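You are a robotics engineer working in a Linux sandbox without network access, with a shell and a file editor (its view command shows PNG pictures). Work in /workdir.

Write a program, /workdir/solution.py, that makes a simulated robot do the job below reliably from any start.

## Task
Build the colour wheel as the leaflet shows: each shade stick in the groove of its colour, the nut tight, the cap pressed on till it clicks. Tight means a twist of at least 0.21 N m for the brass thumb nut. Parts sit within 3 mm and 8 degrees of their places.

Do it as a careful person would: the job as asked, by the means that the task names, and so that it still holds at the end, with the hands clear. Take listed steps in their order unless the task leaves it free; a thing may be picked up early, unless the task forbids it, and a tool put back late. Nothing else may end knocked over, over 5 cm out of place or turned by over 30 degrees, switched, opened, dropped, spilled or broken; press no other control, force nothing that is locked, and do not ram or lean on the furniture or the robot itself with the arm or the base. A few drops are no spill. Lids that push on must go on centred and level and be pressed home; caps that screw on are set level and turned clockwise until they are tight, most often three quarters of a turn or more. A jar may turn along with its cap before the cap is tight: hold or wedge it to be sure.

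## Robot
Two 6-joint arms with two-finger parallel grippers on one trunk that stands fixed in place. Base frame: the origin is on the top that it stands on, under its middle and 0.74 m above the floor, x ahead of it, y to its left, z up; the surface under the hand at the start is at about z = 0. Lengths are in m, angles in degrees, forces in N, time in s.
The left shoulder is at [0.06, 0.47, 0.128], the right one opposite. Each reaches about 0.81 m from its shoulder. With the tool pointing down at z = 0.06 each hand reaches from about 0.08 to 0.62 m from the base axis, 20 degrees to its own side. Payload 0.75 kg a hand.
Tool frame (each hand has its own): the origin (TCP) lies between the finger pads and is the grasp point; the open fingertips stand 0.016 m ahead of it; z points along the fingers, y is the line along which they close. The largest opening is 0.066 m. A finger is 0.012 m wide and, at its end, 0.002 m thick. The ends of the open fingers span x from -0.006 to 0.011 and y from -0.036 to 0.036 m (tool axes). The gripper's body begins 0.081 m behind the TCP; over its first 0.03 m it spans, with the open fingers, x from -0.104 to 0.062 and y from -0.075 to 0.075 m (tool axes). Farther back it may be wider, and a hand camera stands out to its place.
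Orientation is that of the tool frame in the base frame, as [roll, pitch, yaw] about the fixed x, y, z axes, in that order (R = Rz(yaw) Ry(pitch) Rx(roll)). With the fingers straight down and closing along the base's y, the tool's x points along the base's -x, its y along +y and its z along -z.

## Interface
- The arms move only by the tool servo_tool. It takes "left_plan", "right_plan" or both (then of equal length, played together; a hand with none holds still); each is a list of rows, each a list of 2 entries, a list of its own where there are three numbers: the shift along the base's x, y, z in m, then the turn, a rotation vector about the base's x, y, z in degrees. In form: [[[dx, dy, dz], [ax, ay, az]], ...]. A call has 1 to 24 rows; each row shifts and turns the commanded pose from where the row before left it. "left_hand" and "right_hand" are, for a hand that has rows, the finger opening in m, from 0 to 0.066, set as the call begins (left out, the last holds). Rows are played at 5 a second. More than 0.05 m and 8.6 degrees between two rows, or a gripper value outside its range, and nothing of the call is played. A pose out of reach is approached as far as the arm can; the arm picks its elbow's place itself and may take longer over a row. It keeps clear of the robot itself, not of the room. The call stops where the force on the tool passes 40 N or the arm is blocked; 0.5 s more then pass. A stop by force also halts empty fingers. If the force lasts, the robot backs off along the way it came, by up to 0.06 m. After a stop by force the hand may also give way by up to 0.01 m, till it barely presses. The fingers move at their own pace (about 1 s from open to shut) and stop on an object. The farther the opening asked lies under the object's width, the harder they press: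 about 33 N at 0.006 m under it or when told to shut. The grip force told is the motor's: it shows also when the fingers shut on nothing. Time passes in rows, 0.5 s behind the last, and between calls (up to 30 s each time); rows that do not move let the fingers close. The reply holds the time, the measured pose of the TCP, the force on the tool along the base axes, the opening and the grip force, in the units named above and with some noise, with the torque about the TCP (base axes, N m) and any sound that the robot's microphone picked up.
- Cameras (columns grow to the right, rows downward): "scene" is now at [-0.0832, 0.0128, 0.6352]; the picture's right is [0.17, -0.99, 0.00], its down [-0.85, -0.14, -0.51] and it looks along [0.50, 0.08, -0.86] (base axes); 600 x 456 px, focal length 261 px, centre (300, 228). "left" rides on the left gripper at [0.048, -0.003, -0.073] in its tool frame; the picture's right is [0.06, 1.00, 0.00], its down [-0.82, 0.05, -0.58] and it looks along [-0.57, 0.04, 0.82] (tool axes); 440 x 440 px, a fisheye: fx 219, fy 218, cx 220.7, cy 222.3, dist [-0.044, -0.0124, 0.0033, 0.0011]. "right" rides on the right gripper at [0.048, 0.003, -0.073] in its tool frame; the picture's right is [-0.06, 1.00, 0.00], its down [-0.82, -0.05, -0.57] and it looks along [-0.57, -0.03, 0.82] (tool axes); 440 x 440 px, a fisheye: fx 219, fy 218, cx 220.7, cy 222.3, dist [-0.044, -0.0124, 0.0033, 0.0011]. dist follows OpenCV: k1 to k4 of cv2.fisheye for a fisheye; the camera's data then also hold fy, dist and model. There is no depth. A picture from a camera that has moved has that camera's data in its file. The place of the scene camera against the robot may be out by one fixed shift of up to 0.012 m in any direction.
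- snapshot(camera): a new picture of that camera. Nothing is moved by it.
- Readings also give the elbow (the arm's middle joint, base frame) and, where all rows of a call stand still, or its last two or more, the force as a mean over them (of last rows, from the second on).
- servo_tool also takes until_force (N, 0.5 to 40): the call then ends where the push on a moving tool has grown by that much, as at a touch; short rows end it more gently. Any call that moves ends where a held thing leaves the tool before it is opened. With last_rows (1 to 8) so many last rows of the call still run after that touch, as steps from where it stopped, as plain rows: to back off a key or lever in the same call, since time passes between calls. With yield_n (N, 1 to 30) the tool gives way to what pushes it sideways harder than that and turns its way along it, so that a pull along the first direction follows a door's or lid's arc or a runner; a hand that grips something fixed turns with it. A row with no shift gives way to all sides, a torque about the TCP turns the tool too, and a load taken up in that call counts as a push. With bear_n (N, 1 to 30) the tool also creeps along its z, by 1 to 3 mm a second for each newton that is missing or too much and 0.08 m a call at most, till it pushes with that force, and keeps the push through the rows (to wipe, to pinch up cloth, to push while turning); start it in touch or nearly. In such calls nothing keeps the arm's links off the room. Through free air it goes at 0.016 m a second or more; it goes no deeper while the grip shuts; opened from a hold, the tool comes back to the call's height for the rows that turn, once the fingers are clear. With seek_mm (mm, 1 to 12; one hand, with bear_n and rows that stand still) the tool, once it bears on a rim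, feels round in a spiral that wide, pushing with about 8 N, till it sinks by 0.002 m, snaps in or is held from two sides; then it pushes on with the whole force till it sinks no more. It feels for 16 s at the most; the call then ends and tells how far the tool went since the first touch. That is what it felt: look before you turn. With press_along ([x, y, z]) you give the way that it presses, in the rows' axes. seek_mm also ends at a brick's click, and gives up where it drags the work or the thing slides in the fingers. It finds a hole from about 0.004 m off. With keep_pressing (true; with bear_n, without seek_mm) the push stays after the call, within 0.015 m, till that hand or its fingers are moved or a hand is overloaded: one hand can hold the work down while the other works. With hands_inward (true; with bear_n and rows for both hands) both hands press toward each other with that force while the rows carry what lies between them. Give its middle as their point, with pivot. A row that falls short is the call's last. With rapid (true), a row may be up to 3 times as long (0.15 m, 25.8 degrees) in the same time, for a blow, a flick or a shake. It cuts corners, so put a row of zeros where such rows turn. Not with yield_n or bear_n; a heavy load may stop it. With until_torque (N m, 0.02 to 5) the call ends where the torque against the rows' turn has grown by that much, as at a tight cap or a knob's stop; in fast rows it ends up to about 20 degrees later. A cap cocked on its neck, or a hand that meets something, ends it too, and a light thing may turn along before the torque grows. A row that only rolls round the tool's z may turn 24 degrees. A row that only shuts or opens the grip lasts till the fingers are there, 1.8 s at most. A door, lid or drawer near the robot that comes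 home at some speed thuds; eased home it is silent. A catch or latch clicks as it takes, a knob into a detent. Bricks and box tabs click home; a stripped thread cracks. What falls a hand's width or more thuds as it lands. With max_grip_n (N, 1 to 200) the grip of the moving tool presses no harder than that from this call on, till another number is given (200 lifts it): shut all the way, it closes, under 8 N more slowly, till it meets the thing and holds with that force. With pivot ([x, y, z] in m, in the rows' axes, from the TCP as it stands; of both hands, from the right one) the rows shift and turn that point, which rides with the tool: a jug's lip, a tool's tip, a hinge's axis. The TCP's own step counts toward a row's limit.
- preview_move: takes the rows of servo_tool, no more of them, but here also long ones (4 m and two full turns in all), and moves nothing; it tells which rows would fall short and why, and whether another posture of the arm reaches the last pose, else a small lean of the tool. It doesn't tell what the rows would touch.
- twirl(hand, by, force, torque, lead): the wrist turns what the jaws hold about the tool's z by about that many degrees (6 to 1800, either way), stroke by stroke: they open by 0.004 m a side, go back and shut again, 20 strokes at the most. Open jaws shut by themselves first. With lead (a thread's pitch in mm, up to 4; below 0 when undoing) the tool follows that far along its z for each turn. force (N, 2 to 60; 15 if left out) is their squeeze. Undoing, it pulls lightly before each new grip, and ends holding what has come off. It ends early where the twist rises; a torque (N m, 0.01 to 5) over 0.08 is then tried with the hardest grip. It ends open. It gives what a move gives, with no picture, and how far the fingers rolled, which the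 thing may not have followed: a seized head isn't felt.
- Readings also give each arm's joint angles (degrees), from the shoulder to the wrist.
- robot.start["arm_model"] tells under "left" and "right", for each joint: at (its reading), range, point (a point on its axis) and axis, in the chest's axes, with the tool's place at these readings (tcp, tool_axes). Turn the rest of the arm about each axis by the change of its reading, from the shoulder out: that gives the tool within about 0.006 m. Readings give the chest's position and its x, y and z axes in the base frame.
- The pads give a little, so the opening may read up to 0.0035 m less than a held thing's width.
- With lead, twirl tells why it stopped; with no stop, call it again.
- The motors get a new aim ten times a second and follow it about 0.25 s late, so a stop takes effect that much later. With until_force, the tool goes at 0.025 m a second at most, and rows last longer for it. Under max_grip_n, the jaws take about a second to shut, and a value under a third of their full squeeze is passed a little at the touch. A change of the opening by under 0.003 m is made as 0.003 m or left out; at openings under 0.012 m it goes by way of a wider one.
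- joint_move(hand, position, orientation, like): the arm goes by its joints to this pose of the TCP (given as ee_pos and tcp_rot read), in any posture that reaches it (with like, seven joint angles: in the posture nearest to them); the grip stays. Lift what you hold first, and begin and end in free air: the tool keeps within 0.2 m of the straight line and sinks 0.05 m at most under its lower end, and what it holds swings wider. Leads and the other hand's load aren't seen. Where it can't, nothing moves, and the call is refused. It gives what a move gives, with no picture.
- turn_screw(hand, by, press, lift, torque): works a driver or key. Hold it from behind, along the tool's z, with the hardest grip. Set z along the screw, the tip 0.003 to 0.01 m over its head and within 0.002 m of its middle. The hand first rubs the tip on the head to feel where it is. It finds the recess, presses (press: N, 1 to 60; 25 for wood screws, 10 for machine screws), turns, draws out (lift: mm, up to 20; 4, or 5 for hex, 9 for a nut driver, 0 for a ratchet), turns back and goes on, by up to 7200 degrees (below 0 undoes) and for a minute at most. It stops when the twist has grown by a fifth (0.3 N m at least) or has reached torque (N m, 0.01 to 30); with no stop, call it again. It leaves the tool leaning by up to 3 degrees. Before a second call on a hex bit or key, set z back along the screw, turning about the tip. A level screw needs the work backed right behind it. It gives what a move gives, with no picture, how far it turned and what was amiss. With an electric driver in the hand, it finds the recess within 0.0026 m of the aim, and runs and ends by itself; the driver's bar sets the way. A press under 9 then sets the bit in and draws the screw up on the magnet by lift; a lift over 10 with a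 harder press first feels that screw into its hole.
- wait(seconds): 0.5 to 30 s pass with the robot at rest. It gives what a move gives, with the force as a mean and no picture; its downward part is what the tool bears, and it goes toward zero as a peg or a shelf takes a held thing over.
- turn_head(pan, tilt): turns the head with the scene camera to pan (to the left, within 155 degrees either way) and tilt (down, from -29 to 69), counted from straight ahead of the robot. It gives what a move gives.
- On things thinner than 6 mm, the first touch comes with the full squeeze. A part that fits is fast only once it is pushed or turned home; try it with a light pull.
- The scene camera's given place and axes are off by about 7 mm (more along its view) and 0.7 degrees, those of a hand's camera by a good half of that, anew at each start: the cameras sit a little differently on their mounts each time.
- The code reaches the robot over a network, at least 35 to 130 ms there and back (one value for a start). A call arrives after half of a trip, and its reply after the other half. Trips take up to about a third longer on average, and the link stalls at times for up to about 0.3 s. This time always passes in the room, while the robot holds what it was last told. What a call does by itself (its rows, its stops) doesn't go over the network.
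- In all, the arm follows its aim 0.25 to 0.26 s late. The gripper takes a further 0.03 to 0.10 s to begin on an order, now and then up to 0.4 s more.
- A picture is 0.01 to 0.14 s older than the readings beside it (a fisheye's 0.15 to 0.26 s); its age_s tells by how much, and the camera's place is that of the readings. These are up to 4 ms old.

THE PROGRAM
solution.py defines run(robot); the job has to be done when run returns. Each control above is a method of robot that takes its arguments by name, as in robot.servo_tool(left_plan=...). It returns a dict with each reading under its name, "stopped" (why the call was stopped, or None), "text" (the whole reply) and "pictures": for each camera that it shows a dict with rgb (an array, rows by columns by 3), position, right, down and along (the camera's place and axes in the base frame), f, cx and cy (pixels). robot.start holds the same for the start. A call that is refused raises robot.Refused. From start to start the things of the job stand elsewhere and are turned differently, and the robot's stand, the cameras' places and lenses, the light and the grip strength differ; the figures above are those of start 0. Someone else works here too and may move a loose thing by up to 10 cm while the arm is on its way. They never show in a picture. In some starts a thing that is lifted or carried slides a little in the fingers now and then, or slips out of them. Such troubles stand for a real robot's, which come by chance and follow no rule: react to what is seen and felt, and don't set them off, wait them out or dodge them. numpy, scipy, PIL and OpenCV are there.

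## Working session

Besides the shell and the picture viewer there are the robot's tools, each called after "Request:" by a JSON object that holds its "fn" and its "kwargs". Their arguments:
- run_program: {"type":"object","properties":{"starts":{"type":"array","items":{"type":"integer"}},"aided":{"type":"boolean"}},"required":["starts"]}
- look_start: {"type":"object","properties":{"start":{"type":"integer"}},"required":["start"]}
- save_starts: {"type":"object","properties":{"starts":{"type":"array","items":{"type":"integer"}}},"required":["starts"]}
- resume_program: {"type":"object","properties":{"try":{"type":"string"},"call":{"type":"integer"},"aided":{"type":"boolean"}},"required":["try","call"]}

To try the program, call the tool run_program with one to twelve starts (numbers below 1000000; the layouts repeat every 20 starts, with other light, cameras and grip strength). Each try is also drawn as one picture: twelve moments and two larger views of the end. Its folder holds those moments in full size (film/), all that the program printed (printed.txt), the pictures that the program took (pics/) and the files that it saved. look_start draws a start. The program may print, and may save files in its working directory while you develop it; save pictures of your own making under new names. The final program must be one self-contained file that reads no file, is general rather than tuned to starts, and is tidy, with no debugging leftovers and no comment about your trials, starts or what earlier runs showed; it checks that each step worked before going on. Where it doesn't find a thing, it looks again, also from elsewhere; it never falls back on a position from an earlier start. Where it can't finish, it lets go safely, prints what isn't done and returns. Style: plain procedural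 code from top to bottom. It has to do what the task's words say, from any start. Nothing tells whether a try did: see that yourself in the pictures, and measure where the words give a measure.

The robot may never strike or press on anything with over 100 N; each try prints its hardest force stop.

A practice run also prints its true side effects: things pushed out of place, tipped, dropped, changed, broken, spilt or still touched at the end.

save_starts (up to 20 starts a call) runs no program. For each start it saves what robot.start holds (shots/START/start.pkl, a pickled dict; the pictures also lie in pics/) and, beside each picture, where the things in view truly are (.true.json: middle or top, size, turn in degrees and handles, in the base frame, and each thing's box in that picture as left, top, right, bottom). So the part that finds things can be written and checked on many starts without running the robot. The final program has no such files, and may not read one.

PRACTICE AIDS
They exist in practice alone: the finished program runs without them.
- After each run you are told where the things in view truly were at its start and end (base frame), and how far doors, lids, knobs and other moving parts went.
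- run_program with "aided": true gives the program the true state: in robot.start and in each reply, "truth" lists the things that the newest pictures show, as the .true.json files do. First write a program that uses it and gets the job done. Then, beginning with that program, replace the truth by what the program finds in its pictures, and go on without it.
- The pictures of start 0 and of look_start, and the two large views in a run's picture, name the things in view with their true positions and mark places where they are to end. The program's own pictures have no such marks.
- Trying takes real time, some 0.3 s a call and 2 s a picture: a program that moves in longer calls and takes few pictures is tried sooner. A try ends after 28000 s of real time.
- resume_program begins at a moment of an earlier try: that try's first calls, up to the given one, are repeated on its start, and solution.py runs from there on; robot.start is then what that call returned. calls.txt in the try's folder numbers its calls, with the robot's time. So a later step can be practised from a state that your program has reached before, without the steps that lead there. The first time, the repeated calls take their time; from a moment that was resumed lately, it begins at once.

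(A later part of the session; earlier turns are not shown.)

```bash
cd /workdir; cat src/g_way.py src/h_plan.py
```

```text
# ---------------------------------------------------------------- keeping clear

PARTS = list(COLOURS) + list(SHAPES)
MAT_HALF = np.array([0.14, 0.3])
PARK = {"left": frame(tool_axes(0), [0.24, 0.34, 0.23]), "right": frame(tool_axes(0), [0.24, -0.34, 0.23])}


def title(name):
    return name + " stick" * (name in COLOURS)


def seat(name):
    """Where a part belongs, in the wheel's frame."""
    if name in COLOURS:
        return frame(groove_axes(name)) @ frame(None, [PIN_CIRCLE, 0, STICK_THICK])
    if name == "cap":
        return frame(None, UP * (POST_HEIGHT - 0.0085))
    below = list(SHAPES)[:list(SHAPES).index(name)]
    return frame(None, UP * (STICK_THICK + sum(map(height_of, below))))


def over_wheel(points, radius=0.09):
    """Which points lie over the wheel's top."""
    local = apply(inverse(WORLD["wheel"]), points)
    return (np.hypot(local[..., 0], local[..., 1]) < radius) & (local[..., 2] > -0.012)


def on_post(pose, depth):
    """Whether a round part at this pose is over the post, with its foot at least this far below the tip."""
    foot = apply(inverse(WORLD["wheel"]), pose[:3, 3])
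    return np.hypot(*foot[:2]) < 0.004 and foot[2] < POST_HEIGHT - depth


def floor_at(point, around=0.0):
    """The height of the cover, the wheel, the mat or the table under a point; the mat counts as that much wider."""
    if over_wheel(point):
        radius, thick = SHAPES["cover"][1]
        return WHEEL_TOP + STICK_THICK + thick * ("cover" in WORLD["built"] and over_wheel(point, radius))
    return MAT_TOP if np.all(np.abs(apply(inverse(WORLD["mat"]), point)[:2]) < MAT_HALF + around) else 0.0


def handle(name, pose):
    """The point of a part that the fingers go to."""
    return apply(pose, NAIL * (name in COLOURS))


def outline(name):
    """Points on a part's surface, in its own frame."""
    if name in COLOURS:
        return np.array([[x, y, 0] for x in np.linspace(STICK_BACK, NAIL_END - 0.003, 11) for y in (-0.006, 0.006)] + [[NAIL_END, 0, 0]])
    rims = np.array(SHAPES[name])
    return np.vstack([ring(r, z, 6 + int(r * 600)) for r, z in np.vstack([rims, (rims[1:] + rims[:-1]) / 2])])


def lowest(name, pose):
    return min(apply(pose, outline(name))[:, 2].min(), pose[2, 3])


def resting(name, pose, floor):
    """The pose moved up or down until the part's lowest point is at this height."""
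    return shifted(pose, UP * (floor - lowest(name, pose)))


def obstacles(but=None, coming=()):
    """Points on all that a hand must not touch: wheel, parts in place or coming, loose parts, racks, trunk, leaflet, basket, cloth.
    The part that is to be taken is left out, and so is the wheel's top around it if it lies there."""
    wheel = [ring(r, 0.003, int(r * 560)) for r in np.arange(0.082, 0.02, -0.012)] + [ring(0.065, -0.03, 30)]
    wheel += [ring(0.0035, z, 4) for z in np.arange(POST_HEIGHT, 0, -0.008)]
    wheel += [apply(seat(name), outline(name)) for name in WORLD["built"] + list(coming) if name != but]
    wheel = apply(WORLD["wheel"], np.vstack(wheel))
    if but in WORLD["places"]:
        spot = handle(but, WORLD["places"][but])
        wheel = wheel[(wheel[:, 2] > floor_at(spot) + 0.003) | (np.linalg.norm(wheel - spot, axis=1) > 0.04)]
    trunk = [ring(0.045 if z < 0.1 else 0.034, z, 24) for z in np.arange(0.01, 0.35, 0.012)]
    leaflet = [[MAT_HALF[0] + 0.027 + 0.45 * z, y, z] for z in np.arange(0, 0.29, 0.018) for y in np.arange(-0.27, 0.28, 0.018)]
    beside = [[0.08 + x, -0.35 - y, z] for x in np.arange(0, 0.2, 0.018) for y in np.arange(0, 0.25, 0.018)
              for z in (0.03, 0.06, 0.09) if z > 0.08 or x * y == 0]
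    beside += [[x, y, 0.03] for x in np.arange(-0.1, 0.11, 0.02) for y in np.arange(0.41, 0.6, 0.02)]
    parts = [apply(pose, outline(name)) for name, pose in WORLD["places"].items() if name != but]
    return np.vstack([wheel, apply(WORLD["mat"], leaflet + beside)] + trunk + parts + WORLD["rails"])


def hand_boxes(opening):
    """Boxes round the gripper's body, its two cameras and its fingers, in the tool frame."""
    boxes = [[[-0.039, -0.076, -0.22], [0.032, 0.076, -0.078]], [[0.03, -0.011, -0.096], [0.062, 0.011, -0.074]],
             [[-0.12, -0.025, -0.145], [-0.06, 0.025, -0.095]], [[-0.06, -0.015, -0.16], [-0.039, 0.015, -0.11]]]
    lengths = (0, 0.009, 0.02, 0.032, 0.044, 0.06, 0.094)
    for near, far in zip(lengths, lengths[1:]):
        back, front, thick = max(-0.003 - 0.35 * far, -0.028), min(0.008 + 0.27 * far, 0.032), 0.002 + 0.23 * far if far <= 0.06 else 0.04
        boxes += [[[back, inner, 0.016 - far], [front, inner + thick, 0.016 - near]] for inner in (opening / 2, -opening / 2 - thick)]
    return np.array(boxes)


def clearance(pose, boxes, points):
    """Least distance from the boxes of a hand at this pose to the points."""
    local = apply(inverse(pose), points)
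    local = local[np.all((local > boxes[:, 0].min(0) - 0.03) & (local < boxes[:, 1].max(0) + 0.03), 1)][:, None]
    outside = np.maximum(np.maximum(boxes[:, 0] - local, local - boxes[:, 1]), 0)
    return np.sqrt((outside ** 2).sum(2).min(initial=0.03 ** 2))


def raised(hand, pose, height):
    """The pose lifted to a height, and drawn away from the trunk and towards the shoulder as far as need be."""
    lifted = shifted(pose, UP * max(0, height - pose[2, 3]))
    camera = apply(lifted, [-0.09, 0, -0.12]) * [1, 1, 0]
    if height > pose[2, 3]:
        lifted = shifted(lifted, unit(camera) * np.clip(0.1 - np.linalg.norm(camera), 0, 0.02))
    inward = unit((ARMS[hand]["shoulder"] - pose[:3, 3]) * [1, 1, 0])
    for pull in np.arange(0, 0.09, 0.005):
        if posture(hand, shifted(lifted, pull * inward)) is not None:
            return shifted(lifted, pull * inward)
    return pose


def ways(hand, goal, aside):
    """Ways to a pose that begin with a level shift aside, each as legs up, across and down:
    the low and straight ones first, then those that turn in the open."""
    q, start = ARMS[hand]["q"], hand_pose(hand)
    near = np.linalg.norm(gap(goal, start) * np.repeat([1, 0.1], 3)) < 0.05
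    side, foot = np.sign(ARMS[hand]["shoulder"][1]), shifted(start, aside)
    choices = [(0, 0, None)] * int(near) + [(height, bow, None) for height in (0.075, 0.105, 0.14, 0.175, 0.21, 0.24)
                                            for bow in ((0,) if near else (0, 0.05, -0.05, 0.11, -0.11))]
    choices += [(0.21, 0, [x, side * y, 0.21]) for y in (0.15, 0.05, 0.25) for x in (0.2, 0.27, 0.13)]
    for height, bow, place in choices:
        try:
            up = line(hand, q, foot, 0.007) if aside.any() else []
            up += line(hand, ([q] + up)[-1], raised(hand, foot, height), 0.03 - 0.02 * aside.any()) if height > start[2, 3] + 0.003 else []
            across = []
            for stop in ([frame(end[:3, :3], place) for end in (start, goal)] if place else []) + [raised(hand, goal, height)]:
                across += line(hand, ([q] + up + across)[-1], stop, bow=bow)
            yield up, across, line(hand, across[-1], goal, 0.02) if height > goal[2, 3] else []
        except Trouble:
            continue


def load_clearance(name, pose, points):
    """Least distance from a part at this pose, taken as a box or a cylinder, to the points."""
    local, body = apply(inverse(pose), points), outline(name)
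    if name in SHAPES:
        local = np.c_[np.hypot(local[:, 0], local[:, 1]), np.zeros(len(local)), local[:, 2]]
    return clearance(np.eye(4), np.array([[body.min(0), body.max(0)]]), local)


def route(hand, goal, opening):
    """The legs of the first clear way to a pose, or else of the clearest; None if all are too narrow.
    From under something that overhangs, the way first leads out to where there is most room to rise."""
    arm, points, boxes, start = ARMS[hand], obstacles(), hand_boxes(opening), hand_pose(hand)

    def room(pose):
        return min(clearance(pose, boxes, points), load_clearance(arm["load"], pose @ arm["held"], points) if arm["load"] else 1)

    def margin(pose):
        return (room(pose) + 0.001) / min([0.018 if arm["load"] else 0.025] + [0.001 + spare + 0.15 * np.linalg.norm(pose[:3, 3] - end) for end, spare in ends])

    def headroom(aside):
        stations = [aside * share for share in (0.2, 0.4, 0.6, 0.8)] + [aside + UP * z for z in np.arange(0, 0.07, 0.01)]
        return min([1] + [margin(shifted(start, at)) for at in stations]) * (posture(hand, shifted(start, aside)) is not None)

    ends = [(pose[:3, 3], 0.8 * room(pose)) for pose in (start, goal)]
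    best = (max(0.2, 0.45 - 0.15 * WORLD["attempt"]), None)
    for asides in ([np.zeros(3)], np.vstack([ring(size, 0, 24) for size in (0.015, 0.03, 0.05, 0.075, 0.1)])):
        for legs in ways(hand, goal, max(asides, key=headroom)):
            path = np.array(sum(legs, [arm["q"]]))
            poses = (forward(hand, q + arm["offsets"])[0] for q in np.vstack([path[1:], (path[1:] + path[:-1]) / 2]))
            least = min(map(margin, poses)) if min(map(elbow_room, path[1:])) > -0.01 else 0
            if least >= 1:
                return legs
            best = max(best, (least, legs), key=lambda way: way[0])
    return best[1]


def park(hand):
    if np.linalg.norm(gap(PARK[hand], hand_pose(hand)) * np.repeat([1, 0.1], 3)) > 0.02:
        travel(hand, PARK[hand])


def travel(hand, goal, opening=None):
    """Takes the hand and its load to a pose, if need be by way of its parking place; the other hand makes room first."""
    width = max(opening or 0, reading(hand, "gripper_width"))
    if goal is not PARK[hand]:
        park(HANDS[1 - HANDS.index(hand)])
    legs = route(hand, goal, width)
    if legs is None and goal is not PARK[hand]:
        park(hand)
        legs = route(hand, goal, width)
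    if legs is None:
        raise NoWay("the %s hand finds no clear way" % hand)
    legs = [leg for leg in legs if leg]
    for leg in legs:
        follow(hand, leg, opening=opening if leg is legs[0] else None, rest=2 * (leg is legs[-1]))
    if np.linalg.norm(gap(goal, hand_pose(hand))[:3]) > 0.004:
        note(WORLD["robot"].wait(seconds=0.6))



# ---------------------------------------------------------------- choosing grips

WIDTHS = {"cover": 0.028, "sleeve": 0.022, "washer": 0.022, "nut": 0.029, "cap": 0.0173, **{colour: 0.0124 for colour in COLOURS}}
OPENINGS = {name: width + (0.011 if name == "washer" else 0.015) for name, width in WIDTHS.items()}
# Where a round part is gripped: the height on its axis, and how far the fingertips reach past that point.
GRIP_POINTS = {"cover": (0.016, 0.007), "sleeve": (0.018, 0.008), "washer": (0.001, 0.004), "nut": (0.0095, 0.007), "cap": (0.007, 0.0048)}
# Grips on the nail of a stick that lies flat or raised: cost, lean, and how far the fingertips reach below its face.
FLAT_GRIPS = ((0, 0, 0.002), (2, 6, 0.002), (12, -15, 0.0015), (13, 20, 0.0015), (15, -30, 0.001))
RAISED_GRIPS = ((0, 7, 0.0065), (1, 12, 0.0065), (2, 0, 0.0065), (9, 0, 0.002), (11, 0, 0.0005),
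                (10, 20, 0.0065), (12, 28, 0.0065), (13, 20, 0.002), (14, 28, 0.002), (13, -10, 0.0065), (14, -20, 0.0065))
TIP = np.array([0.003, 0, 0.016])
NAIL = np.array([0.062, 0, 0])


def doubt():
    """A chance cost that grows with each failed attempt, so that the next one goes about it differently."""
    return WORLD["attempt"] * WORLD["dice"].rand()


def strain(hand, pose, name, points, rise=0.02):
    """How awkward a pose is for the hand, open for a part or else shut, by reach and by room on the way down to it; infinite where it will not do."""
    postures = [posture(hand, shifted(pose, UP * z), 2 * DEG) for z in (rise, 0)]
    if postures[0] is None or postures[1] is None:
        return np.inf
    boxes = hand_boxes(OPENINGS.get(name, 0))
    rooms = [clearance(shifted(pose, UP * z), boxes, points) for z in (0, 0.007, 0.015, 0.025)]
    corners = apply(pose, np.where(pose[2, :3] > 0, boxes[:4, 0], boxes[:4, 1]))
    if min(rooms) < 0.002 or any(corner[2] < floor_at(corner, 0.06) + 0.006 for corner in corners):
        return np.inf
    return max(0, 42 - postures[0][2] / DEG) / 6 + max(0, 0.005 - min(rooms)) * 400 + max(0, 0.012 - rooms[2]) * 300


def round_grip(name, heading, lean):
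    """The tool's pose in the frame of a round part."""
    height, reach = GRIP_POINTS[name]
    axes = tool_axes(heading, lean)
    return frame(axes, UP * height - axes @ [0.002, 0, TIP[2] - reach])


def grips(name, pose):
    """Ways to take a part that lies at this pose: their cost and the tool's pose in the part's frame."""
    floor = floor_at(handle(name, pose), 0.01 * (name in COLOURS))
    if name in COLOURS:
        flat = handle(name, pose)[2] < floor + 0.006
        for cost, lean, depth in FLAT_GRIPS if flat else RAISED_GRIPS:
            for more, further, heading in ((0, 0, 0), (5, 0.005, 0), (7, -0.005, 0), (9, 0, 180), (14, 0.005, 180), (16, -0.005, 180)):
                axes = tool_axes(heading * DEG, lean * DEG)
                yield cost + more, frame(axes, NAIL + [further, 0, -depth] - axes @ TIP)
        return
    upright, most = np.cos(12 * DEG), 80 if pose[2, 2] > -0.7 else 145
    on_rail = name == "washer" and pose[2, 3] > floor + 0.004 and not over_wheel(pose[:3, 3])
    headings = np.arange(0, 360, 15) * DEG if abs(pose[2, 2]) > upright else bearing(pose[2]) + np.array([0, np.pi])
    for lean in (0, 10, -10, 20, -20, 30, -30, 40, 50) if pose[2, 2] > upright else range(-most, most + 1, 5):
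        for heading in headings:
            grip = round_grip(name, heading, lean * DEG)
            slant = np.arccos(-(pose @ grip)[2, 2]) / DEG
            tips = apply(pose @ grip, TIP + [[0.005, 0, 0], [-0.005, 0, 0]])[:, 2].min()
            across = abs((pose @ grip)[:3, 1] @ WORLD["mat"][:3, 0]) * on_rail
            if slant < 56 and across < 0.55:
                yield (lean / 20) ** 2 + (slant / 30) ** 2 + 3 * across, shifted(grip, pose[2, :3] * max(0, floor - 0.0005 - tips))


def holds(name, grip):
    """Ways to hold a part over its place: their cost and its pose in the wheel's frame as it goes over the pin or post.
    A part that is held much askew or back to front is hard to measure, and a cap hard to press."""
    if name in COLOURS:
        return [(30 * (grip[0, 0] > -0.97) + (pitch - 2) / 4 + (roll / 5) ** 2,
                 seat(name) @ frame(rotation([0, -pitch * DEG, 0]) @ rotation([roll * DEG, 0, 0])))
                for pitch in (2, 7) for roll in (0, 5, -5, 10, -10, 14, -14)]
    cost = 30 * (1 + grip[2, 2]) * (name == "cap" or grip[2, 2] > -0.85)
    return [(cost, frame(turn_z(turn * DEG), UP * (POST_HEIGHT - 0.006))) for turn in range(0, 360, 30)]


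def viewpoint(hand, name, above):
    """A pose over the post, moved aside until neither the fingers nor the load hide the wheel."""
    ahead, sight = unit(np.cross(above[:3, 1], UP)), above[:3, :3] @ [-0.4, 0, 1]
    to_wheel = (WORLD["wheel"] - above @ ARMS[hand]["mount"])[:3, 3]
    aside = max((to_wheel - sight * to_wheel[2] / sight[2]) @ ahead, 0.06 * (name == "cover"))
    return raised(hand, shifted(above, ahead * aside), 0)


def placing(hand, name, grip, points):
    """The easiest way to hold a part over its place with this grip: cost and pose in the wheel's frame."""
    ways = [(np.inf, None)]
    for cost, hold in holds(name, grip):
        goal = WORLD["wheel"] @ hold @ grip
        cost += strain(hand, goal, name, points)
        if name in SHAPES and cost < np.inf:
            cost += 0.2 * abs(posture(hand, goal)[5]) + strain(hand, shifted(goal, UP * (seat(name)[2, 3] - hold[2, 3] + 0.004)), name, points)
            cost += 0.2 * strain(hand, viewpoint(hand, name, shifted(goal, UP * 0.02)), name, points, 0)
        ways.append((cost + doubt(), hold))
    return min(ways, key=lambda way: way[0])


def takings(name, pose, points):
    """For each hand and lean the easiest way to take a part: cost, hand and grip, the best first."""
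    best = {}
    for hand in HANDS:
        for cost, grip in grips(name, pose):
            cost += strain(hand, pose @ grip, name, points)
            if cost < np.inf:
                cost += 0.2 * abs(posture(hand, pose @ grip)[5]) * (name in SHAPES) + doubt()
                key = (hand, round(grip[2, 0], 2))
                best[key] = min(best.get(key, (np.inf,)), (cost, hand, grip), key=lambda way: way[0])
    return sorted(best.values(), key=lambda way: way[0]) or [(np.inf, None, None)]


def plan(name, pose, coming=()):
    """The easiest way for one hand to bring a part to its place: whole cost, cost of placing it, hand and grip."""
    points, best = obstacles(name, coming), (np.inf, np.inf, None, None)
    for cost, hand, grip in takings(name, pose, points):
        if cost < best[0]:
            more = placing(hand, name, grip, points)[0]
            best = min(best, (cost + more, more, hand, grip), key=lambda way: way[0])
    return best


def free_spots(name):
    """Poses on the mat or the table, clear of everything, where a part could be set down; those between the arms first."""
    points = obstacles(name)
    tree, spots = cKDTree(points[points[:, 2] < 0.08, :2]), []
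    offset = frame(None, UP * STICK_THICK - NAIL) if name in COLOURS else np.eye(4)
    for x in np.arange(0.1, 0.42, 0.015):
        for y in np.arange(-0.18, 0.181, 0.02):
            for heading in np.arange(0, 360, 30 if name in COLOURS else 360) * DEG:
                pose = frame(turn_z(heading), [x, y, 0]) @ offset
                body = apply(pose, outline(name))
                floors = {floor_at(corner + spare) for corner in body[::len(body) // 3] for spare in ring(0.022, 0, 4)}
                room = tree.query(body[:, :2])[0].min()
                if len(floors) == 1 and room > 0.018:
                    spots.append((np.hypot(x - 0.16, y) - 3 * min(room, 0.04), shifted(pose, UP * floors.pop())))
    return [spot for _, spot in sorted(spots, key=lambda entry: entry[0])]


def plan_drag(name):
    """How shut fingertips, behind a stick or in a round part's bore, draw it into the open: cost, hand, first and last pose."""
    pose, points = WORLD["places"][name], obstacles(name)
    tree, best = cKDTree(points[:, :2]), (np.inf, None, None, None)
    middle = apply(pose, outline(name).mean(0))
    if name in COLOURS:
        height = floor_at(middle) + 0.002
        strokes = [apply(pose, [[x, side * 0.013, 0], [x, -side * 0.035, 0]]) for x in (0.008, 0.033, 0.058) for side in (1, -1)]
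    else:
        height = apply(pose, outline(name))[:, 2].max()
        strokes = [np.array([middle, middle + 0.05 * level(turn * DEG)]) for turn in range(0, 360, 30)]
    for stroke in strokes:
        gain = np.diff(tree.query(stroke[:, :2])[0])[0] - np.linalg.norm(stroke[0] - middle) / 3
        for hand in HANDS if gain > 0.01 and floor_at(stroke[1], 0.02) < height else ():
            for heading in np.arange(0, 360, 30) * DEG:
                for lean in (0, 15, 30, 45):
                    axes = tool_axes(heading, lean * DEG)
                    ends = [frame(axes, np.r_[at[:2], height] - axes @ TIP) for at in stroke]
                    cost = lean / 10 - 200 * gain + doubt() + sum(strain(hand, at, None, points) for at in ends)
                    best = min(best, (cost, hand, *ends), key=lambda way: way[0])
    return best


def nearer_hand(name):
    place = handle(name, WORLD["wheel"] @ seat(name))
    return min(HANDS, key=lambda hand: np.linalg.norm(place - ARMS[hand]["shoulder"]))


def plan_relay(hand, name, grip, tilts=(0, 12, 24)):
    """Where to set a part down with this grip so that it is easily brought to its place: whole cost and pose.
    A round part may be let go at a tilt that eases the hand's lean; from a slight one it rights itself.
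    One that was taken upside down is stood on its rim, to be taken again from its other side."""
    points, ways, spots = obstacles(name), [], free_spots(name)
    upright = np.cross(grip[:3, 2], -UP)
    for tilt in (0,) if name in COLOURS else tilts if grip[2, 2] < 0.4 else (90,) + tilts[4:]:
        attitude = rotation(unit(upright) * min(tilt * DEG, np.arccos(-np.clip(grip[2, 2], -1, 1))))
        for spot in spots:
            for turn in (0,) if name in COLOURS else np.arange(0, 360, 45) * DEG:
                pose = resting(name, spot @ frame(turn_z(turn) @ attitude), spot[2, 3])
                at = shifted(pose @ grip, UP * 0.002)
                cost = strain(hand, at, name, points, 0.06) + 400 * max(0, 0.015 - clearance(at, hand_boxes(0.05), points))
                if cost < 4 and (tilt != 90 or takings(name, pose, points)[0][0] < 9):
                    whole, last, taker, _ = plan(name, spot)
                    ways.append((cost + whole + tilt / 12, pose))
                    if taker == nearer_hand(name) and cost + whole - last < 1:
                        return ways[-1]
                    break
            if len(ways) > (150 if name in COLOURS else 8):
                break
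        if ways:
            break
    return min(ways, key=lambda way: way[0], default=(np.inf, None))
```

```bash
cd /workdir; cat src/i_find.py src/j_ready.py 
```

```text
# ---------------------------------------------------------------- finding things on the table

TABLE = np.array([0.28, 0.0, 0.0])
TABLE_HALF = (0.3, 0.48)
RACK_TOP = 0.02


def spot_mat(picture):
    """The pose of the grey mat's middle."""
    cell = 0.003
    flat, points = plan_view(picture, frame(None, TABLE + UP * 0.004), 0.4, 0.54, cell)
    grey = tint(flat)[..., 1]
    grey = np.clip(grey, *np.percentile(grey, [35, 80]))
    x, y = np.meshgrid(np.arange(-66, 67) * cell, np.arange(-114, 115) * cell, indexing="ij")
    best = (-np.inf, None)
    for yaw in np.arange(-12, 12.1, 1.0) * DEG:
        depth = np.minimum(MAT_HALF[0] - np.abs(x * np.cos(yaw) + y * np.sin(yaw)), MAT_HALF[1] - np.abs(y * np.cos(yaw) - x * np.sin(yaw)))
        border = np.clip(depth / cell, -1, 1) * (np.abs(depth) < 0.016)
        scores = cv2.filter2D(grey - grey.mean(), -1, (border - border.mean()).astype(np.float32))
        if scores.max() > best[0]:
            best = (scores.max(), frame(turn_z(yaw), points.reshape(-1, 3)[scores.argmax()] * [1, 1, 0]))
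    return best[1]


def off_limits(points):
    """Which points lie where the leaflet, the basket or the robot's feet are."""
    local = apply(inverse(WORLD["mat"]), points)
    barred = (local[..., 0] > MAT_HALF[0] + 0.035) | ((local[..., 0] > 0.05) & (local[..., 1] < -MAT_HALF[1] - 0.04))
    for foot, radius in [(ARMS[hand]["shoulder"], 0.15) for hand in HANDS] + [(np.zeros(3), 0.05)]:
        barred |= np.linalg.norm((points - foot)[..., :2], axis=-1) < radius
    return barred


def behind_wheel(picture, points):
    """Which points the wheel hides from the camera."""
    eye, wheel = picture["pose"][:3, 3], WORLD["wheel"][:3, 3]
    sight = eye + (points - eye) * ((eye[2] - wheel[2]) / (eye[2] - points[..., 2:]))
    return (np.linalg.norm(sight - wheel, axis=-1) < 0.082) & (points[..., 2] < wheel[2] - 0.01)


def unexplained(picture, points):
    """Which points are well in view, not hidden by the wheel and not off limits."""
    eye = picture["pose"][:3, 3]
    steep = np.linalg.norm((points - eye)[..., :2], axis=-1) < 1.5 * eye[2]
    return in_view(picture, pixels(picture, points)) & steep & ~behind_wheel(picture, points) & ~off_limits(points)


def other_parts(name):
    """The known poses of all parts but this one, loose or in place."""
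    poses = dict(WORLD["places"], **{other: WORLD["wheel"] @ seat(other) for other in WORLD["built"]})
    return {other: pose for other, pose in poses.items() if other != name}


def masked(picture, name, points, margin, depth):
    """Which points the camera sees within a margin of another known part that lies at most this deep below them."""
    eye = picture["pose"][:3, 3]
    others = np.vstack([apply(pose, outline(other)) for other, pose in other_parts(name).items()] + [eye + UP])
    others = others[others[:, 2] > points[..., 2].min() - depth]
    apart = cKDTree(unit(others - eye)).query(unit(points - eye), distance_upper_bound=0.15)[0]
    return apart * np.linalg.norm(points - eye, axis=-1) < margin


def peaks(scores, count, apart):
    """Indices of the highest scores that lie some cells apart."""
    scores, found = scores.copy(), []
    for _ in range(count):
        row, column = np.unravel_index(scores.argmax(), scores.shape)
        found.append((row, column))
        scores[max(0, row - apart):row + apart + 1, max(0, column - apart):column + apart + 1] = -1
    return found


def spot_sticks(picture, colours, height, headings):
    """For each colour the likeliest poses of a stick at this height, with their scores."""
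    cell, half = 0.002, 24
    flat, points = plan_view(picture, frame(None, TABLE + UP * height), *TABLE_HALF, cell)
    flat, allowed = tone(flat), unexplained(picture, points)
    fine = np.arange(-2 * half - 0.5, 2 * half + 1) * cell / 2
    x, y = np.meshgrid(fine, fine, indexing="ij")
    scores = np.empty((len(colours), len(headings)) + flat.shape[:2], np.float32)
    for k, heading in enumerate(headings):
        along, across = x * np.cos(heading) + y * np.sin(heading), y * np.cos(heading) - x * np.sin(heading)
        window = ((np.abs(along) < 0.046) & (np.abs(across) < 0.013))[::2, ::2].astype(np.float32)
        window /= window.sum()
        variance = (cv2.filter2D(flat ** 2, -1, window) - cv2.filter2D(flat, -1, window) ** 2).sum(2)
        for c, colour in enumerate(colours):
            paint = cv2.resize(stick_paint(colour, along + 0.033, across).astype(np.float32), window.shape, interpolation=cv2.INTER_AREA)
            paint = tone(cv2.GaussianBlur(paint, (0, 0), 1.0))
            paint -= np.tensordot(window, paint, 2)
            power = (window[..., None] * paint ** 2).sum()
            product = sum(cv2.filter2D(flat[..., i], -1, window * paint[..., i]) for i in range(3))
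            scores[c, k] = product / np.sqrt(power * (np.maximum(variance, 0) + 0.15 * power)) * allowed
    return {colour: [(scores[c, :, i, j].max(), frame(turn_z(headings[scores[c, :, i, j].argmax()]), points[i, j]) @ frame(None, [-0.033, 0, 0]))
                     for i, j in peaks(scores[c].max(0), 6, 10)] for c, colour in enumerate(colours)}


def ring_mean(image, inner, outer, cell):
    """The mean of a plan view over a ring round each cell."""
    steps = np.arange(-int(outer / cell) - 1, int(outer / cell) + 2) * cell
    radius = np.hypot(*np.meshgrid(steps, steps))
    weights = np.clip((outer - radius) / cell + 0.5, 0, 1) * np.clip((radius - inner) / cell + 0.5 + (inner == 0), 0, 1)
    return cv2.filter2D(image, -1, (weights / weights.sum()).astype(np.float32))


def spot_round(picture, name, on_wheel=False):
    """The likeliest places of a round part on the table or on the wheel, with their scores, leaving out those of the other parts."""
    cell = 0.0015
    height = {"cover": 0.006, "sleeve": 0.025, "washer": 0.008, "nut": 0.013, "cap": 0.011}[name]
    flat, points = plan_view(picture, frame(None, TABLE + UP * (height + (WHEEL_TOP if on_wheel else 0.005))), *TABLE_HALF, cell)
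    allowed = unexplained(picture, points)
    on_mat = np.all(np.abs(apply(inverse(WORLD["mat"]), points)[..., :2]) < MAT_HALF - 0.02, 2)
    if (allowed & on_mat).any():
        flat = flat * (np.array([140, 144, 150], np.float32) / np.median(flat[allowed & on_mat] + 1, 0))
    hue, light = tint(flat), np.log(flat.sum(2) + 40)
    if name == "cover":
        dark = np.clip((np.median(light) - light - 0.4) / 0.5, 0, 1) * (np.linalg.norm(hue[..., :2], axis=2) < 0.17)
        scores = ring_mean(dark, 0, 0.04, cell) - 1.5 * ring_mean(dark, 0.049, 0.058, cell)
    elif name == "nut":
        yellow = np.clip(-hue[..., 1] - 1.5 * np.maximum(0, np.abs(hue[..., 0] - 0.09) - 0.07), 0, 0.4)
        face = ring_mean(light, 0.007, 0.012, cell)
        glint = np.clip(face - ring_mean(light, 0.019, 0.025, cell) - 0.1, 0, 0.3) * (face - ring_mean(light, 0, 0.003, cell) > 0.15)
        scores = 6 * (ring_mean(yellow, 0.005, 0.013, cell) - ring_mean(yellow, 0.019, 0.025, cell)) + 5 * glint
        scores += 1.5 * np.minimum(face - ring_mean(light, 0, 0.003, cell), 0.4)
        scores *= np.clip(ring_mean(yellow, 0.005, 0.013, cell) / 0.08, 0, 1)
    elif name == "washer":
        inside, outside = ring_mean(light, 0.005, 0.01, cell), ring_mean(light, 0.014, 0.019, cell)
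        rough = np.sqrt(np.maximum(ring_mean(light ** 2, 0.005, 0.01, cell) - inside ** 2, 0))
        rough += np.sqrt(np.maximum(ring_mean(light ** 2, 0.014, 0.019, cell) - outside ** 2, 0))
        scores = np.abs(inside - outside) / (rough + 0.1) * np.clip(2 - 20 * np.linalg.norm(ring_mean(hue, 0.005, 0.01, cell)[..., :2], axis=2), 0, 1)
    else:
        pink = np.clip((hue[..., 0] - 0.1) / 0.15, 0, 1) * np.clip((0.5 * hue[..., 0] + hue[..., 1] + 0.03) / 0.08, 0, 1) * (hue[..., 1] < 0.15)
        pink = pink.astype(np.float32)
        scores = ring_mean(pink, 0, 0.016, cell) if name == "sleeve" else ring_mean(pink, 0, 0.007, cell) - 2 * ring_mean(pink, 0.015, 0.021, cell)
    allowed &= (over_wheel(points) == on_wheel) & ~masked(picture, name, points, 0.01, 0 if on_wheel else 0.03)
    scores = scores * allowed * (np.where(on_mat, 1, 0.4) if name == "washer" else 1)
    return [(scores[cell], frame(None, np.r_[points[cell][:2], floor_at(points[cell])])) for cell in peaks(scores, 4, 15)]


# Views of the wheel: turn from the shoulder's bearing, distance back, height and lean; the last ones are spares.
VIEWS = ((0, 0.11, 0.19, 0), (0, 0.03, 0.19, 25), (-50, 0.11, 0.17, 0), (-65, 0.1, 0.11, 0), (0, 0.1, 0.1, 0), (0, 0.12, 0.11, -15),
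         (0, 0.08, 0.11, 25), (60, 0.1, 0.11, 0), (50, 0.07, 0.16, 15), (35, 0.08, 0.11, 25), (35, 0.12, 0.11, -15), (-35, 0.08, 0.11, 25),
         (-35, 0.12, 0.11, -15), (95, 0.1, 0.13, 0), (-95, 0.1, 0.13, 0), (20, 0.05, 0.2, 0))


def look_over():
    """A picture from the head with the hands out of the way, shifted so that it agrees with the hands' view of the wheel."""
    for hand in HANDS:
        park(hand)
    picture = look("scene")
    picture["pose"] = shifted(picture["pose"], WORLD["shift"])
    return picture


def calibrate_hand(hand):
    """Shows the wheel to a hand's camera from several sides; tells whether it was seen often enough."""
    seen = 0
    for turn, back, height, lean in VIEWS:
        centre = WORLD["wheel"][:3, 3]
        heading = bearing(centre - ARMS[hand]["shoulder"]) + turn * DEG
        goal = frame(tool_axes(heading, lean * DEG), np.r_[centre[:2], height] - back * level(heading))
        if seen < 9 and posture(hand, goal, 2 * DEG) is not None and clearance(goal, hand_boxes(0.066), obstacles()) > 0.02:
            travel(hand, goal)
            if add_view(hand):
                seen += 1
                calibrate()
    return seen >= 4


def taken(name, pose):
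    """Whether another part is known to lie where this one is thought to be."""
    middle = apply(pose, outline(name).mean(0))
    return any(np.linalg.norm(apply(at, outline(other).mean(0)) - middle) < 0.016 for other, at in other_parts(name).items())


def read_rack(hand):
    """Looks down on the sticks on this hand's side of the mat and notes where each colour lies."""
    side = np.sign(ARMS[hand]["shoulder"][1])
    heading = bearing(WORLD["mat"][:3, 0]) + side * 90 * DEG
    travel(hand, frame(tool_axes(heading, -8 * DEG), apply(WORLD["mat"], [0, side * 0.27, 0.14])))
    picture = look(hand)
    missing = [colour for colour in COLOURS if colour not in WORLD["places"]]
    for colour, guesses in spot_sticks(picture, missing, RACK_TOP, [heading]).items():
        for score, guess in guesses:
            likely = score > 0.4 and side * apply(inverse(WORLD["mat"]), guess[:3, 3])[1] > 0.1 and not taken(colour, guess)
            pose = see_stick(picture, colour, guess, 4) if likely else None
            if pose is not None and shows_colour(picture, pose, colour) and not taken(colour, pose):
                WORLD["places"][colour] = pose
                WORLD["rails"].append(apply(pose, [[x, y, -0.005] for x in (0.001, 0.04) for y in (-0.018, -0.006, 0.006, 0.018)]))
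                break


def get_ready():
    """Finds the mat and the wheel, calibrates the hands on the wheel and notes where the parts lie."""
    for hand in HANDS:
        move(hand, PARK[hand])
        step(hand, PARK[hand])
    picture = look("scene")
    for _ in range(3):
        rough = spot_wheel(picture)[0]
        WORLD.update(mat=spot_mat(picture), wheel=rough, views=[])
        for arm in ARMS.values():
            arm.update(offsets=np.zeros(6), mount=arm["told_mount"])
        seen = all(calibrate_hand(hand) for hand in HANDS)
        picture = look_over()
        if seen and np.linalg.norm(gap(spot_wheel(picture)[0], rough) * np.repeat([1, 0.05], 3)) < 0.012:
            break
    else:
        raise Trouble("the wheel is not seen well")
    WORLD["shift"] = (WORLD["wheel"] - rough)[:3, 3] * [1, 1, 0]
    WORLD["mat"] = shifted(WORLD["mat"], WORLD["shift"])
    picture["pose"] = shifted(picture["pose"], WORLD["shift"])
    for hand in HANDS[::-1]:
        read_rack(hand)
    for name in ("cover", "sleeve", "cap", "nut", "washer"):
        WORLD["places"][name] = spot_round(picture, name)[0][1]
```

```bash
cd /workdir; cat src/k_sticks.py src/l_search.py
```

```text
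# ---------------------------------------------------------------- handling parts

# How far above their places the nut and the cap rest before they are turned or pressed home.
LOOSE = {"nut": 0.009, "cap": 0.004}


def flattened(pose):
    """The pose with its slight tilt left out; a marked tilt is kept."""
    return frame(turn_z(bearing(pose[:3, 0])), pose[:3, 3]) if pose[2, 2] > np.cos(5 * DEG) else pose


def see(picture, name, pose, reach, loose=False):
    """Finds a part near a pose, which may be loose in tilt too; returns None if it is not there."""
    if name in COLOURS:
        return see_stick(picture, name, pose, reach)
    pose, share = see_round(picture, name, pose, reach, *(0.003, 0.04) if loose else ())
    return pose if share > (0.33 if loose and name == "washer" else 0.45) else None


def look_at_part(hand, name, reach):
    """Measures a loose part anew from where the hand stands."""
    pose = WORLD["places"].pop(name)
    pose = see(look(hand), name, pose, reach, pose[2, 2] < 0.99)
    if pose is None:
        raise Trouble("the %s is not where it was" % title(name))
    WORLD["places"][name] = flattened(pose)
    return WORLD["places"][name]


def look_at_load(hand, strict=True):
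    """Measures how the load sits in the fingers; returns the picture.
    The washer's faint outline hardly tells its distance, so that is kept unless it has slid."""
    arm, picture = ARMS[hand], look(hand)
    before = hand_pose(hand) @ arm["held"]
    pose = see(picture, arm["load"], before, 24, True)
    if reading(hand, "gripper_width") < 0.006 or (pose is None and strict):
        raise Trouble("the %s is not in the fingers as it should be" % title(arm["load"]))
    if pose is not None:
        known, seen = ((at - picture["pose"])[:3, 3] for at in (before, pose))
        if arm["load"] == "washer" and np.linalg.norm(unit(seen) - unit(known)) < 0.014:
            pose = shifted(pose, unit(seen) * np.linalg.norm(known) - seen)
        arm["held"] = inverse(hand_pose(hand)) @ pose
    return picture


def look_at_wheel(picture):
    """The wheel's pose as this close picture shows it; a marked shift, turn or tilt is noted for later."""
    pose, _, count = measure_wheel(picture, 0, (0.002, 0.008))
    if count < 45 or np.linalg.norm(gap(picture["pose"] @ pose, WORLD["wheel"]) * np.repeat([1, 0.15], 3)) > 0.002:
        other, _, more = measure_wheel(picture, 24, (0.004, 0.03))
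        pose, count = (other, more) if more > count else (pose, count)
    if count < 30:
        before, WORLD["wheel"] = WORLD["wheel"], spot_wheel(picture)[0]
        pose, _, count = measure_wheel(picture, 12, (0.004, 0.03))
        WORLD["wheel"] = before
    if count < 30:
        raise Trouble("the wheel is not where it was")
    pose = picture["pose"] @ pose
    shift = gap(pose, WORLD["wheel"])
    if np.linalg.norm(shift[3:5]) > DEG and count > 55:
        WORLD["wheel"] = pose
    elif np.linalg.norm(shift[:2]) > 0.003 or abs(shift[5]) > 2 * DEG:
        WORLD["wheel"] = frame(turn_z(shift[5]) @ WORLD["wheel"][:3, :3], WORLD["wheel"][:3, 3] + shift[:3] * [1, 1, 0])
    return pose


def take(hand, name, grip):
    """Picks a part up with this grip."""
    arm = ARMS[hand]
    travel(hand, shifted(WORLD["places"][name] @ grip, UP * 0.035), OPENINGS[name])
    pose = look_at_part(hand, name, 30)
    step(hand, shifted(pose @ grip, UP * 0.012))
    pose = look_at_part(hand, name, 8)
    lower(hand, pose @ grip)
    width = set_fingers(hand, 0.0, max_grip_n=18)
    if abs(width - WIDTHS[name]) > 0.004:
        raise Trouble("the fingers missed the %s" % title(name))
    arm.update(load=name, held=inverse(hand_pose(hand)) @ pose, source=WORLD["places"].pop(name))
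    WORLD["heard"] = []
    rise = next((z for z in (0.016, 0.011, 0.006) if load_clearance(name, shifted(pose, UP * z), obstacles()) > 0.005), 0.002)
    move(hand, shifted(hand_pose(hand), UP * rise), 0.008)
    look_at_load(hand)


def let_go(hand):
    """Opens the fingers and lifts them clear, and notes where the load was left."""
    arm, name = ARMS[hand], ARMS[hand]["load"]
    WORLD["places"][name] = hand_pose(hand) @ arm["held"]
    arm.update(load=None, held=np.eye(4))
    set_fingers(hand, OPENINGS[name])
    move(hand, raised(hand, hand_pose(hand), hand_pose(hand)[2, 3] + 0.02), 0.01)


def set_down(hand):
    """Sets the load down at a free spot, upright if its grip allows; one that cannot be got out goes back where it lay."""
    arm, name = ARMS[hand], ARMS[hand]["load"]
    spot = plan_relay(hand, name, inverse(arm["held"]), (0, 12, 24, 32, 180))[1]
    try:
        if spot is None:
            raise NoWay("there is no room to set the %s down" % title(name))
        travel(hand, shifted(spot @ inverse(arm["held"]), UP * 0.025))
    except NoWay:
        spot = arm["source"]
        if np.linalg.norm(gap(spot, hand_pose(hand) @ arm["held"])[:3]) > 0.03:
            raise
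    look_at_load(hand, False)
    goal = spot @ inverse(arm["held"])
    lower(hand, shifted(goal, UP * max(0.001, floor_at(spot[:3, 3]) + 0.001 - apply(goal, TIP)[2])))
    let_go(hand)


def engage(hand, hold, wheel=None):
    """Lines the load's hole up over the pin or post and lowers it on to it, a little aside if it does not go.
    Returns how far it has stayed above the hold."""
    arm = ARMS[hand]

    def miss(aside):
        picture = look_at_load(hand)
        goal = shifted((look_at_wheel(picture) if wheel is None else wheel) @ hold, aside)
        error = gap(goal, hand_pose(hand) @ arm["held"])
        return goal @ inverse(arm["held"]), np.linalg.norm(error[:2]), -error[2]

    for offset in ((0, 0), (0, 0), (1, 0), (-1, 0), (0, 1), (0, -1)):
        aside = hand_pose(hand)[:3, :2] @ offset * [0.0013, 0.0013, 0]
        for attempt in range(5):
            goal, off, above = miss(aside)
            if off < 0.0008 + 0.0001 * attempt and above < 0.012:
                break
            settle(hand, shifted(goal, UP * 0.0085))
        lower(hand, shifted(goal, UP * 0.0003))
        _, off, above = miss(np.zeros(3))
        if off < (0.0016 if wheel is None else 0.003) and above < 0.0035:
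            return above
        move(hand, shifted(hand_pose(hand), UP * 0.013), 0.007)
    raise Trouble("the %s does not go on" % title(arm["load"]))


def misplacement(picture, name):
    """How far a part lies off its place on the wheel: sideways, upwards, in tilt and in turn; infinite if it is not seen there."""
    place = look_at_wheel(picture) @ seat(name)
    pose = see(picture, name, shifted(place, UP * LOOSE.get(name, 0) / 2), 12 + 1000 * LOOSE.get(name, 0), True)
    if pose is None or (name in SHAPES and not shows_paint(picture, pose, name)) or (name == "white" and not shows_white_end(picture, pose)):
        return np.full(4, np.inf)
    miss = gap(inverse(place) @ pose, np.eye(4))
    return np.array([np.linalg.norm(miss[:2]), miss[2], np.linalg.norm(miss[3:5]), abs(miss[5]) * (name in COLOURS)])


def in_place(picture, name):
    """Whether a close picture shows a part in its groove or on the post, if not yet turned or pressed home."""
    limits = (0.0018, 0.002, 6 * DEG, 5 * DEG) if name in COLOURS else (0.003, 0.003 + LOOSE.get(name, 0), 8 * DEG, 1)
    return np.all(misplacement(picture, name) < limits)


def leave(hand):
    """Lets go of the load and checks that it is in its place."""
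    name = ARMS[hand]["load"]
    let_go(hand)
    if not in_place(look(hand), name):
        raise Trouble("the %s is not seen in its place" % title(name))


def seat_stick(hand, hold):
    """Lowers the held stick's hole over its pin and leaves it in its groove."""
    travel(hand, shifted(WORLD["wheel"] @ hold @ inverse(ARMS[hand]["held"]), UP * 0.022))
    above = engage(hand, hold)
    if above > 0.0012:
        step(hand, shifted(hand_pose(hand), -UP * above))
    leave(hand)


def lead_down(hand, hold, wheel, end):
    """Leads the load down the post to this height; where its bore catches, it is lifted off and tried a little aside."""
    height, aside = hold[2, 3], np.zeros(3)
    asides = [level(turn * DEG) * size for size in (0.0013, 0.0022) for turn in (0, 180, 90, 270)]
    while height > end:
        deeper = max(end, height - 0.014)
        goal = wheel @ frame(hold[:3, :3], UP * deeper) @ inverse(ARMS[hand]["held"])
        step(hand, shifted(goal, aside))
        short = hand_pose(hand)[2, 3] - goal[2, 3]
        if short < 0.004:
            height = deeper
        elif asides:
            aside, height = asides.pop(0), deeper + short
            relax(hand)
            step(hand, shifted(goal, aside + UP * (short + 0.003)))
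        else:
            relax(hand)
            return


def put_on_post(hand, hold):
    """Brings the held part's bore over the tip of the post and leads it down, but for the cap, to the parts below."""
    arm, name = ARMS[hand], ARMS[hand]["load"]
    above = shifted(WORLD["wheel"] @ hold @ inverse(arm["held"]), UP * 0.02)
    travel(hand, viewpoint(hand, name, above))
    wheel = look_at_wheel(look_at_load(hand))
    if np.linalg.norm(gap(above, hand_pose(hand))[:3]) > 0.01:
        travel(hand, shifted(wheel @ hold @ inverse(arm["held"]), UP * 0.02))
    engage(hand, hold, wheel)
    if name != "cap":
        lead_down(hand, hold, wheel, seat(name)[2, 3] + LOOSE.get(name, 0) + (0.0045 if name == "washer" else 0.002))
        leave(hand)


def drag_clear(name):
    """Draws a part that no grip reaches into the open."""
    _, hand, first, last = plan_drag(name)
    if hand is None:
        raise Trouble("no hand reaches the %s" % title(name))
    set_fingers(hand, 0.0)
    travel(hand, shifted(first, UP * 0.012))
    step(hand, shifted(first, -UP * 0.003))
    play(hand, [shifted(ARMS[hand]["aim"], (last - first)[:3, 3] * k / 8) for k in range(1, 9)], rest=2)
    move(hand, shifted(hand_pose(hand), UP * 0.02), 0.01)
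    WORLD["places"][name] = shifted(WORLD["places"][name], (last - first)[:3, 3] / 2)
    locate(name)


def pick(name):
    """Takes a part with a hand that can bring it to its place, by way of the table if it is better changed over or turned."""
    if takings(name, WORLD["places"][name], obstacles(name))[0][1] is None:
        drag_clear(name)
    for relays in range(3):
        cost, _, hand, grip = plan(name, WORLD["places"][name])
        first, giver, way = takings(name, WORLD["places"][name], obstacles(name))[0]
        if relays == 2 or cost <= first + 3.5 or cost <= first + 3.5 + plan_relay(giver, name, way)[0]:
            break
        take(giver, name, way)
        set_down(giver)
        if name in COLOURS:
            look_at_part(giver, name, 24)
        else:
            locate(name)
    if hand is None:
        raise Trouble("no hand can bring the %s to its place" % title(name))
    take(hand, name, grip)
    return hand, placing(hand, name, grip, obstacles(name))[1]


# ---------------------------------------------------------------- searching

# Places on the mat, from its middle, that the hands look down on when the head does not see a part.
SURVEY = ((0, 0.17), (0, -0.17), (-0.13, 0.08), (-0.13, -0.08), (0.1, 0.1), (0.1, -0.1), (-0.05, 0.31), (-0.05, -0.31))
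# A line of sight of the hand's camera, in the tool frame, that passes clear of the fingers.
SIGHT = unit([-0.2, 0, 1])


def look_down(point, nearest, slant=0, used=()):
    """A picture of a point from above or at a slant, from no nearer than this, by the free hand that gets there most easily.
    It shuns lines of sight that pass close by something, and camera places that were used before."""
    points, views = obstacles(), []
    screens = points[(points[:, 2] > point[2] + 0.02) & (np.linalg.norm((points - point)[:, :2], axis=1) > 0.012)] - point
    for hand in [hand for hand in HANDS if not ARMS[hand]["load"]]:
        for turn in np.arange(-150, 151, 30) * DEG:
            for lean in (-10, 0, 15, 30):
                axes = tool_axes(bearing(point - ARMS[hand]["shoulder"]) + turn, lean * DEG)
                hidden = max(0, 0.025 - np.linalg.norm(np.cross(screens, axes @ SIGHT), axis=1).min())
                for distance in np.arange(nearest, 0.29, 0.03):
                    eye = point - distance * axes @ SIGHT
                    view = frame(axes, eye - axes @ ARMS[hand]["mount"][:3, 3])
                    q = posture(hand, shifted(view, UP * 0.02), 3 * DEG)
                    if q is not None and clearance(view, hand_boxes(0.066), points) > 0.018:
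                        cost = abs(turn) / 2 + 30 * distance + abs(lean - slant) / 20 + max(0, 1.1 - q[2]) * 3 + 200 * hidden
                        views.append((cost + 3 * any(np.linalg.norm(eye - other) < 0.07 for other in used) + doubt(), hand, view))
                        break
    if not views:
        raise NoWay("no hand gets a view")
    _, hand, view = min(views, key=lambda entry: entry[0])
    travel(hand, view, 0.066)
    return look(hand)


def guesses(picture, name):
    """The poses on the table or the wheel at which a picture may show a part, the likeliest first."""
    if name in SHAPES:
        found = [entry for on_wheel in (False, True) for entry in spot_round(picture, name, on_wheel) if entry[0] > 0.15 + 0.2 * on_wheel]
    else:
        found = [(score, pose) for height in (MAT_TOP + STICK_THICK, RACK_TOP, WHEEL_TOP + 0.004)
                 for score, pose in spot_sticks(picture, [name], height, np.arange(0, 360, 12) * DEG)[name]
                 if score > 0.35 and not taken(name, pose) and not off_limits(apply(pose, [[0, 0, 0], NAIL])).any()]
    return [pose for _, pose in sorted(found, key=lambda entry: -entry[0])][:6]


def eyes_on(name, guess, tried):
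    """The camera places from which a guess has already been looked at."""
    return [eye for at, eye in tried if np.linalg.norm(handle(name, guess) - at) < 0.012]


def inspect(name, guess, tried):
    """Looks closely at a place where a part may be, and notes its pose if it is there."""
    try:
        # Only a slanting view shows whether the nut's collar points up.
        picture = look_down(apply(guess, outline(name).mean(0)), 0.13, 30 * (name == "nut"), eyes_on(name, guess, tried))
    except NoWay:
        return False
    tried.append((handle(name, guess), picture["pose"][:3, 3]))
    if name in COLOURS:
        poses = (see_stick(picture, name, pose, 30 if pose is guess else 8) for pose in [guess] + guesses(picture, name))
        pose = next((pose for pose in poses if pose is not None and shows_colour(picture, pose, name) and not taken(name, pose)), None)
    else:
        pose, share = see_round_anyhow(picture, name, guess)
        middle = apply(pose, outline(name).mean(0))
        if share < 0.55 or not shows_paint(picture, pose, name) or masked(picture, name, middle, 0.006, 0) or behind_wheel(picture, middle):
            pose = None
    if pose is not None:
        WORLD["places"][name] = flattened(pose)
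    return pose is not None


def locate(name):
    """Finds a part where it last was, or else by the head's camera, or else by the hands' cameras over the wheel and the table."""
    tried = []
    if name in WORLD["places"] and inspect(name, WORLD["places"][name], tried):
        return
    WORLD["places"].pop(name, None)
    for spot in [None, WORLD["wheel"][:3, 3]] + [apply(WORLD["mat"], [x, y, 0]) for x, y in SURVEY]:
        picture = look_over() if spot is None else look_down(spot, 0.23 - spot[2])
        fresh = [pose for rank, pose in enumerate(guesses(picture, name)) if len(eyes_on(name, pose, tried)) < (1 if rank else 3)]
        if any(inspect(name, guess, tried) for guess in fresh[:3]):
            return
    raise Trouble("the %s is not to be found" % title(name))
```

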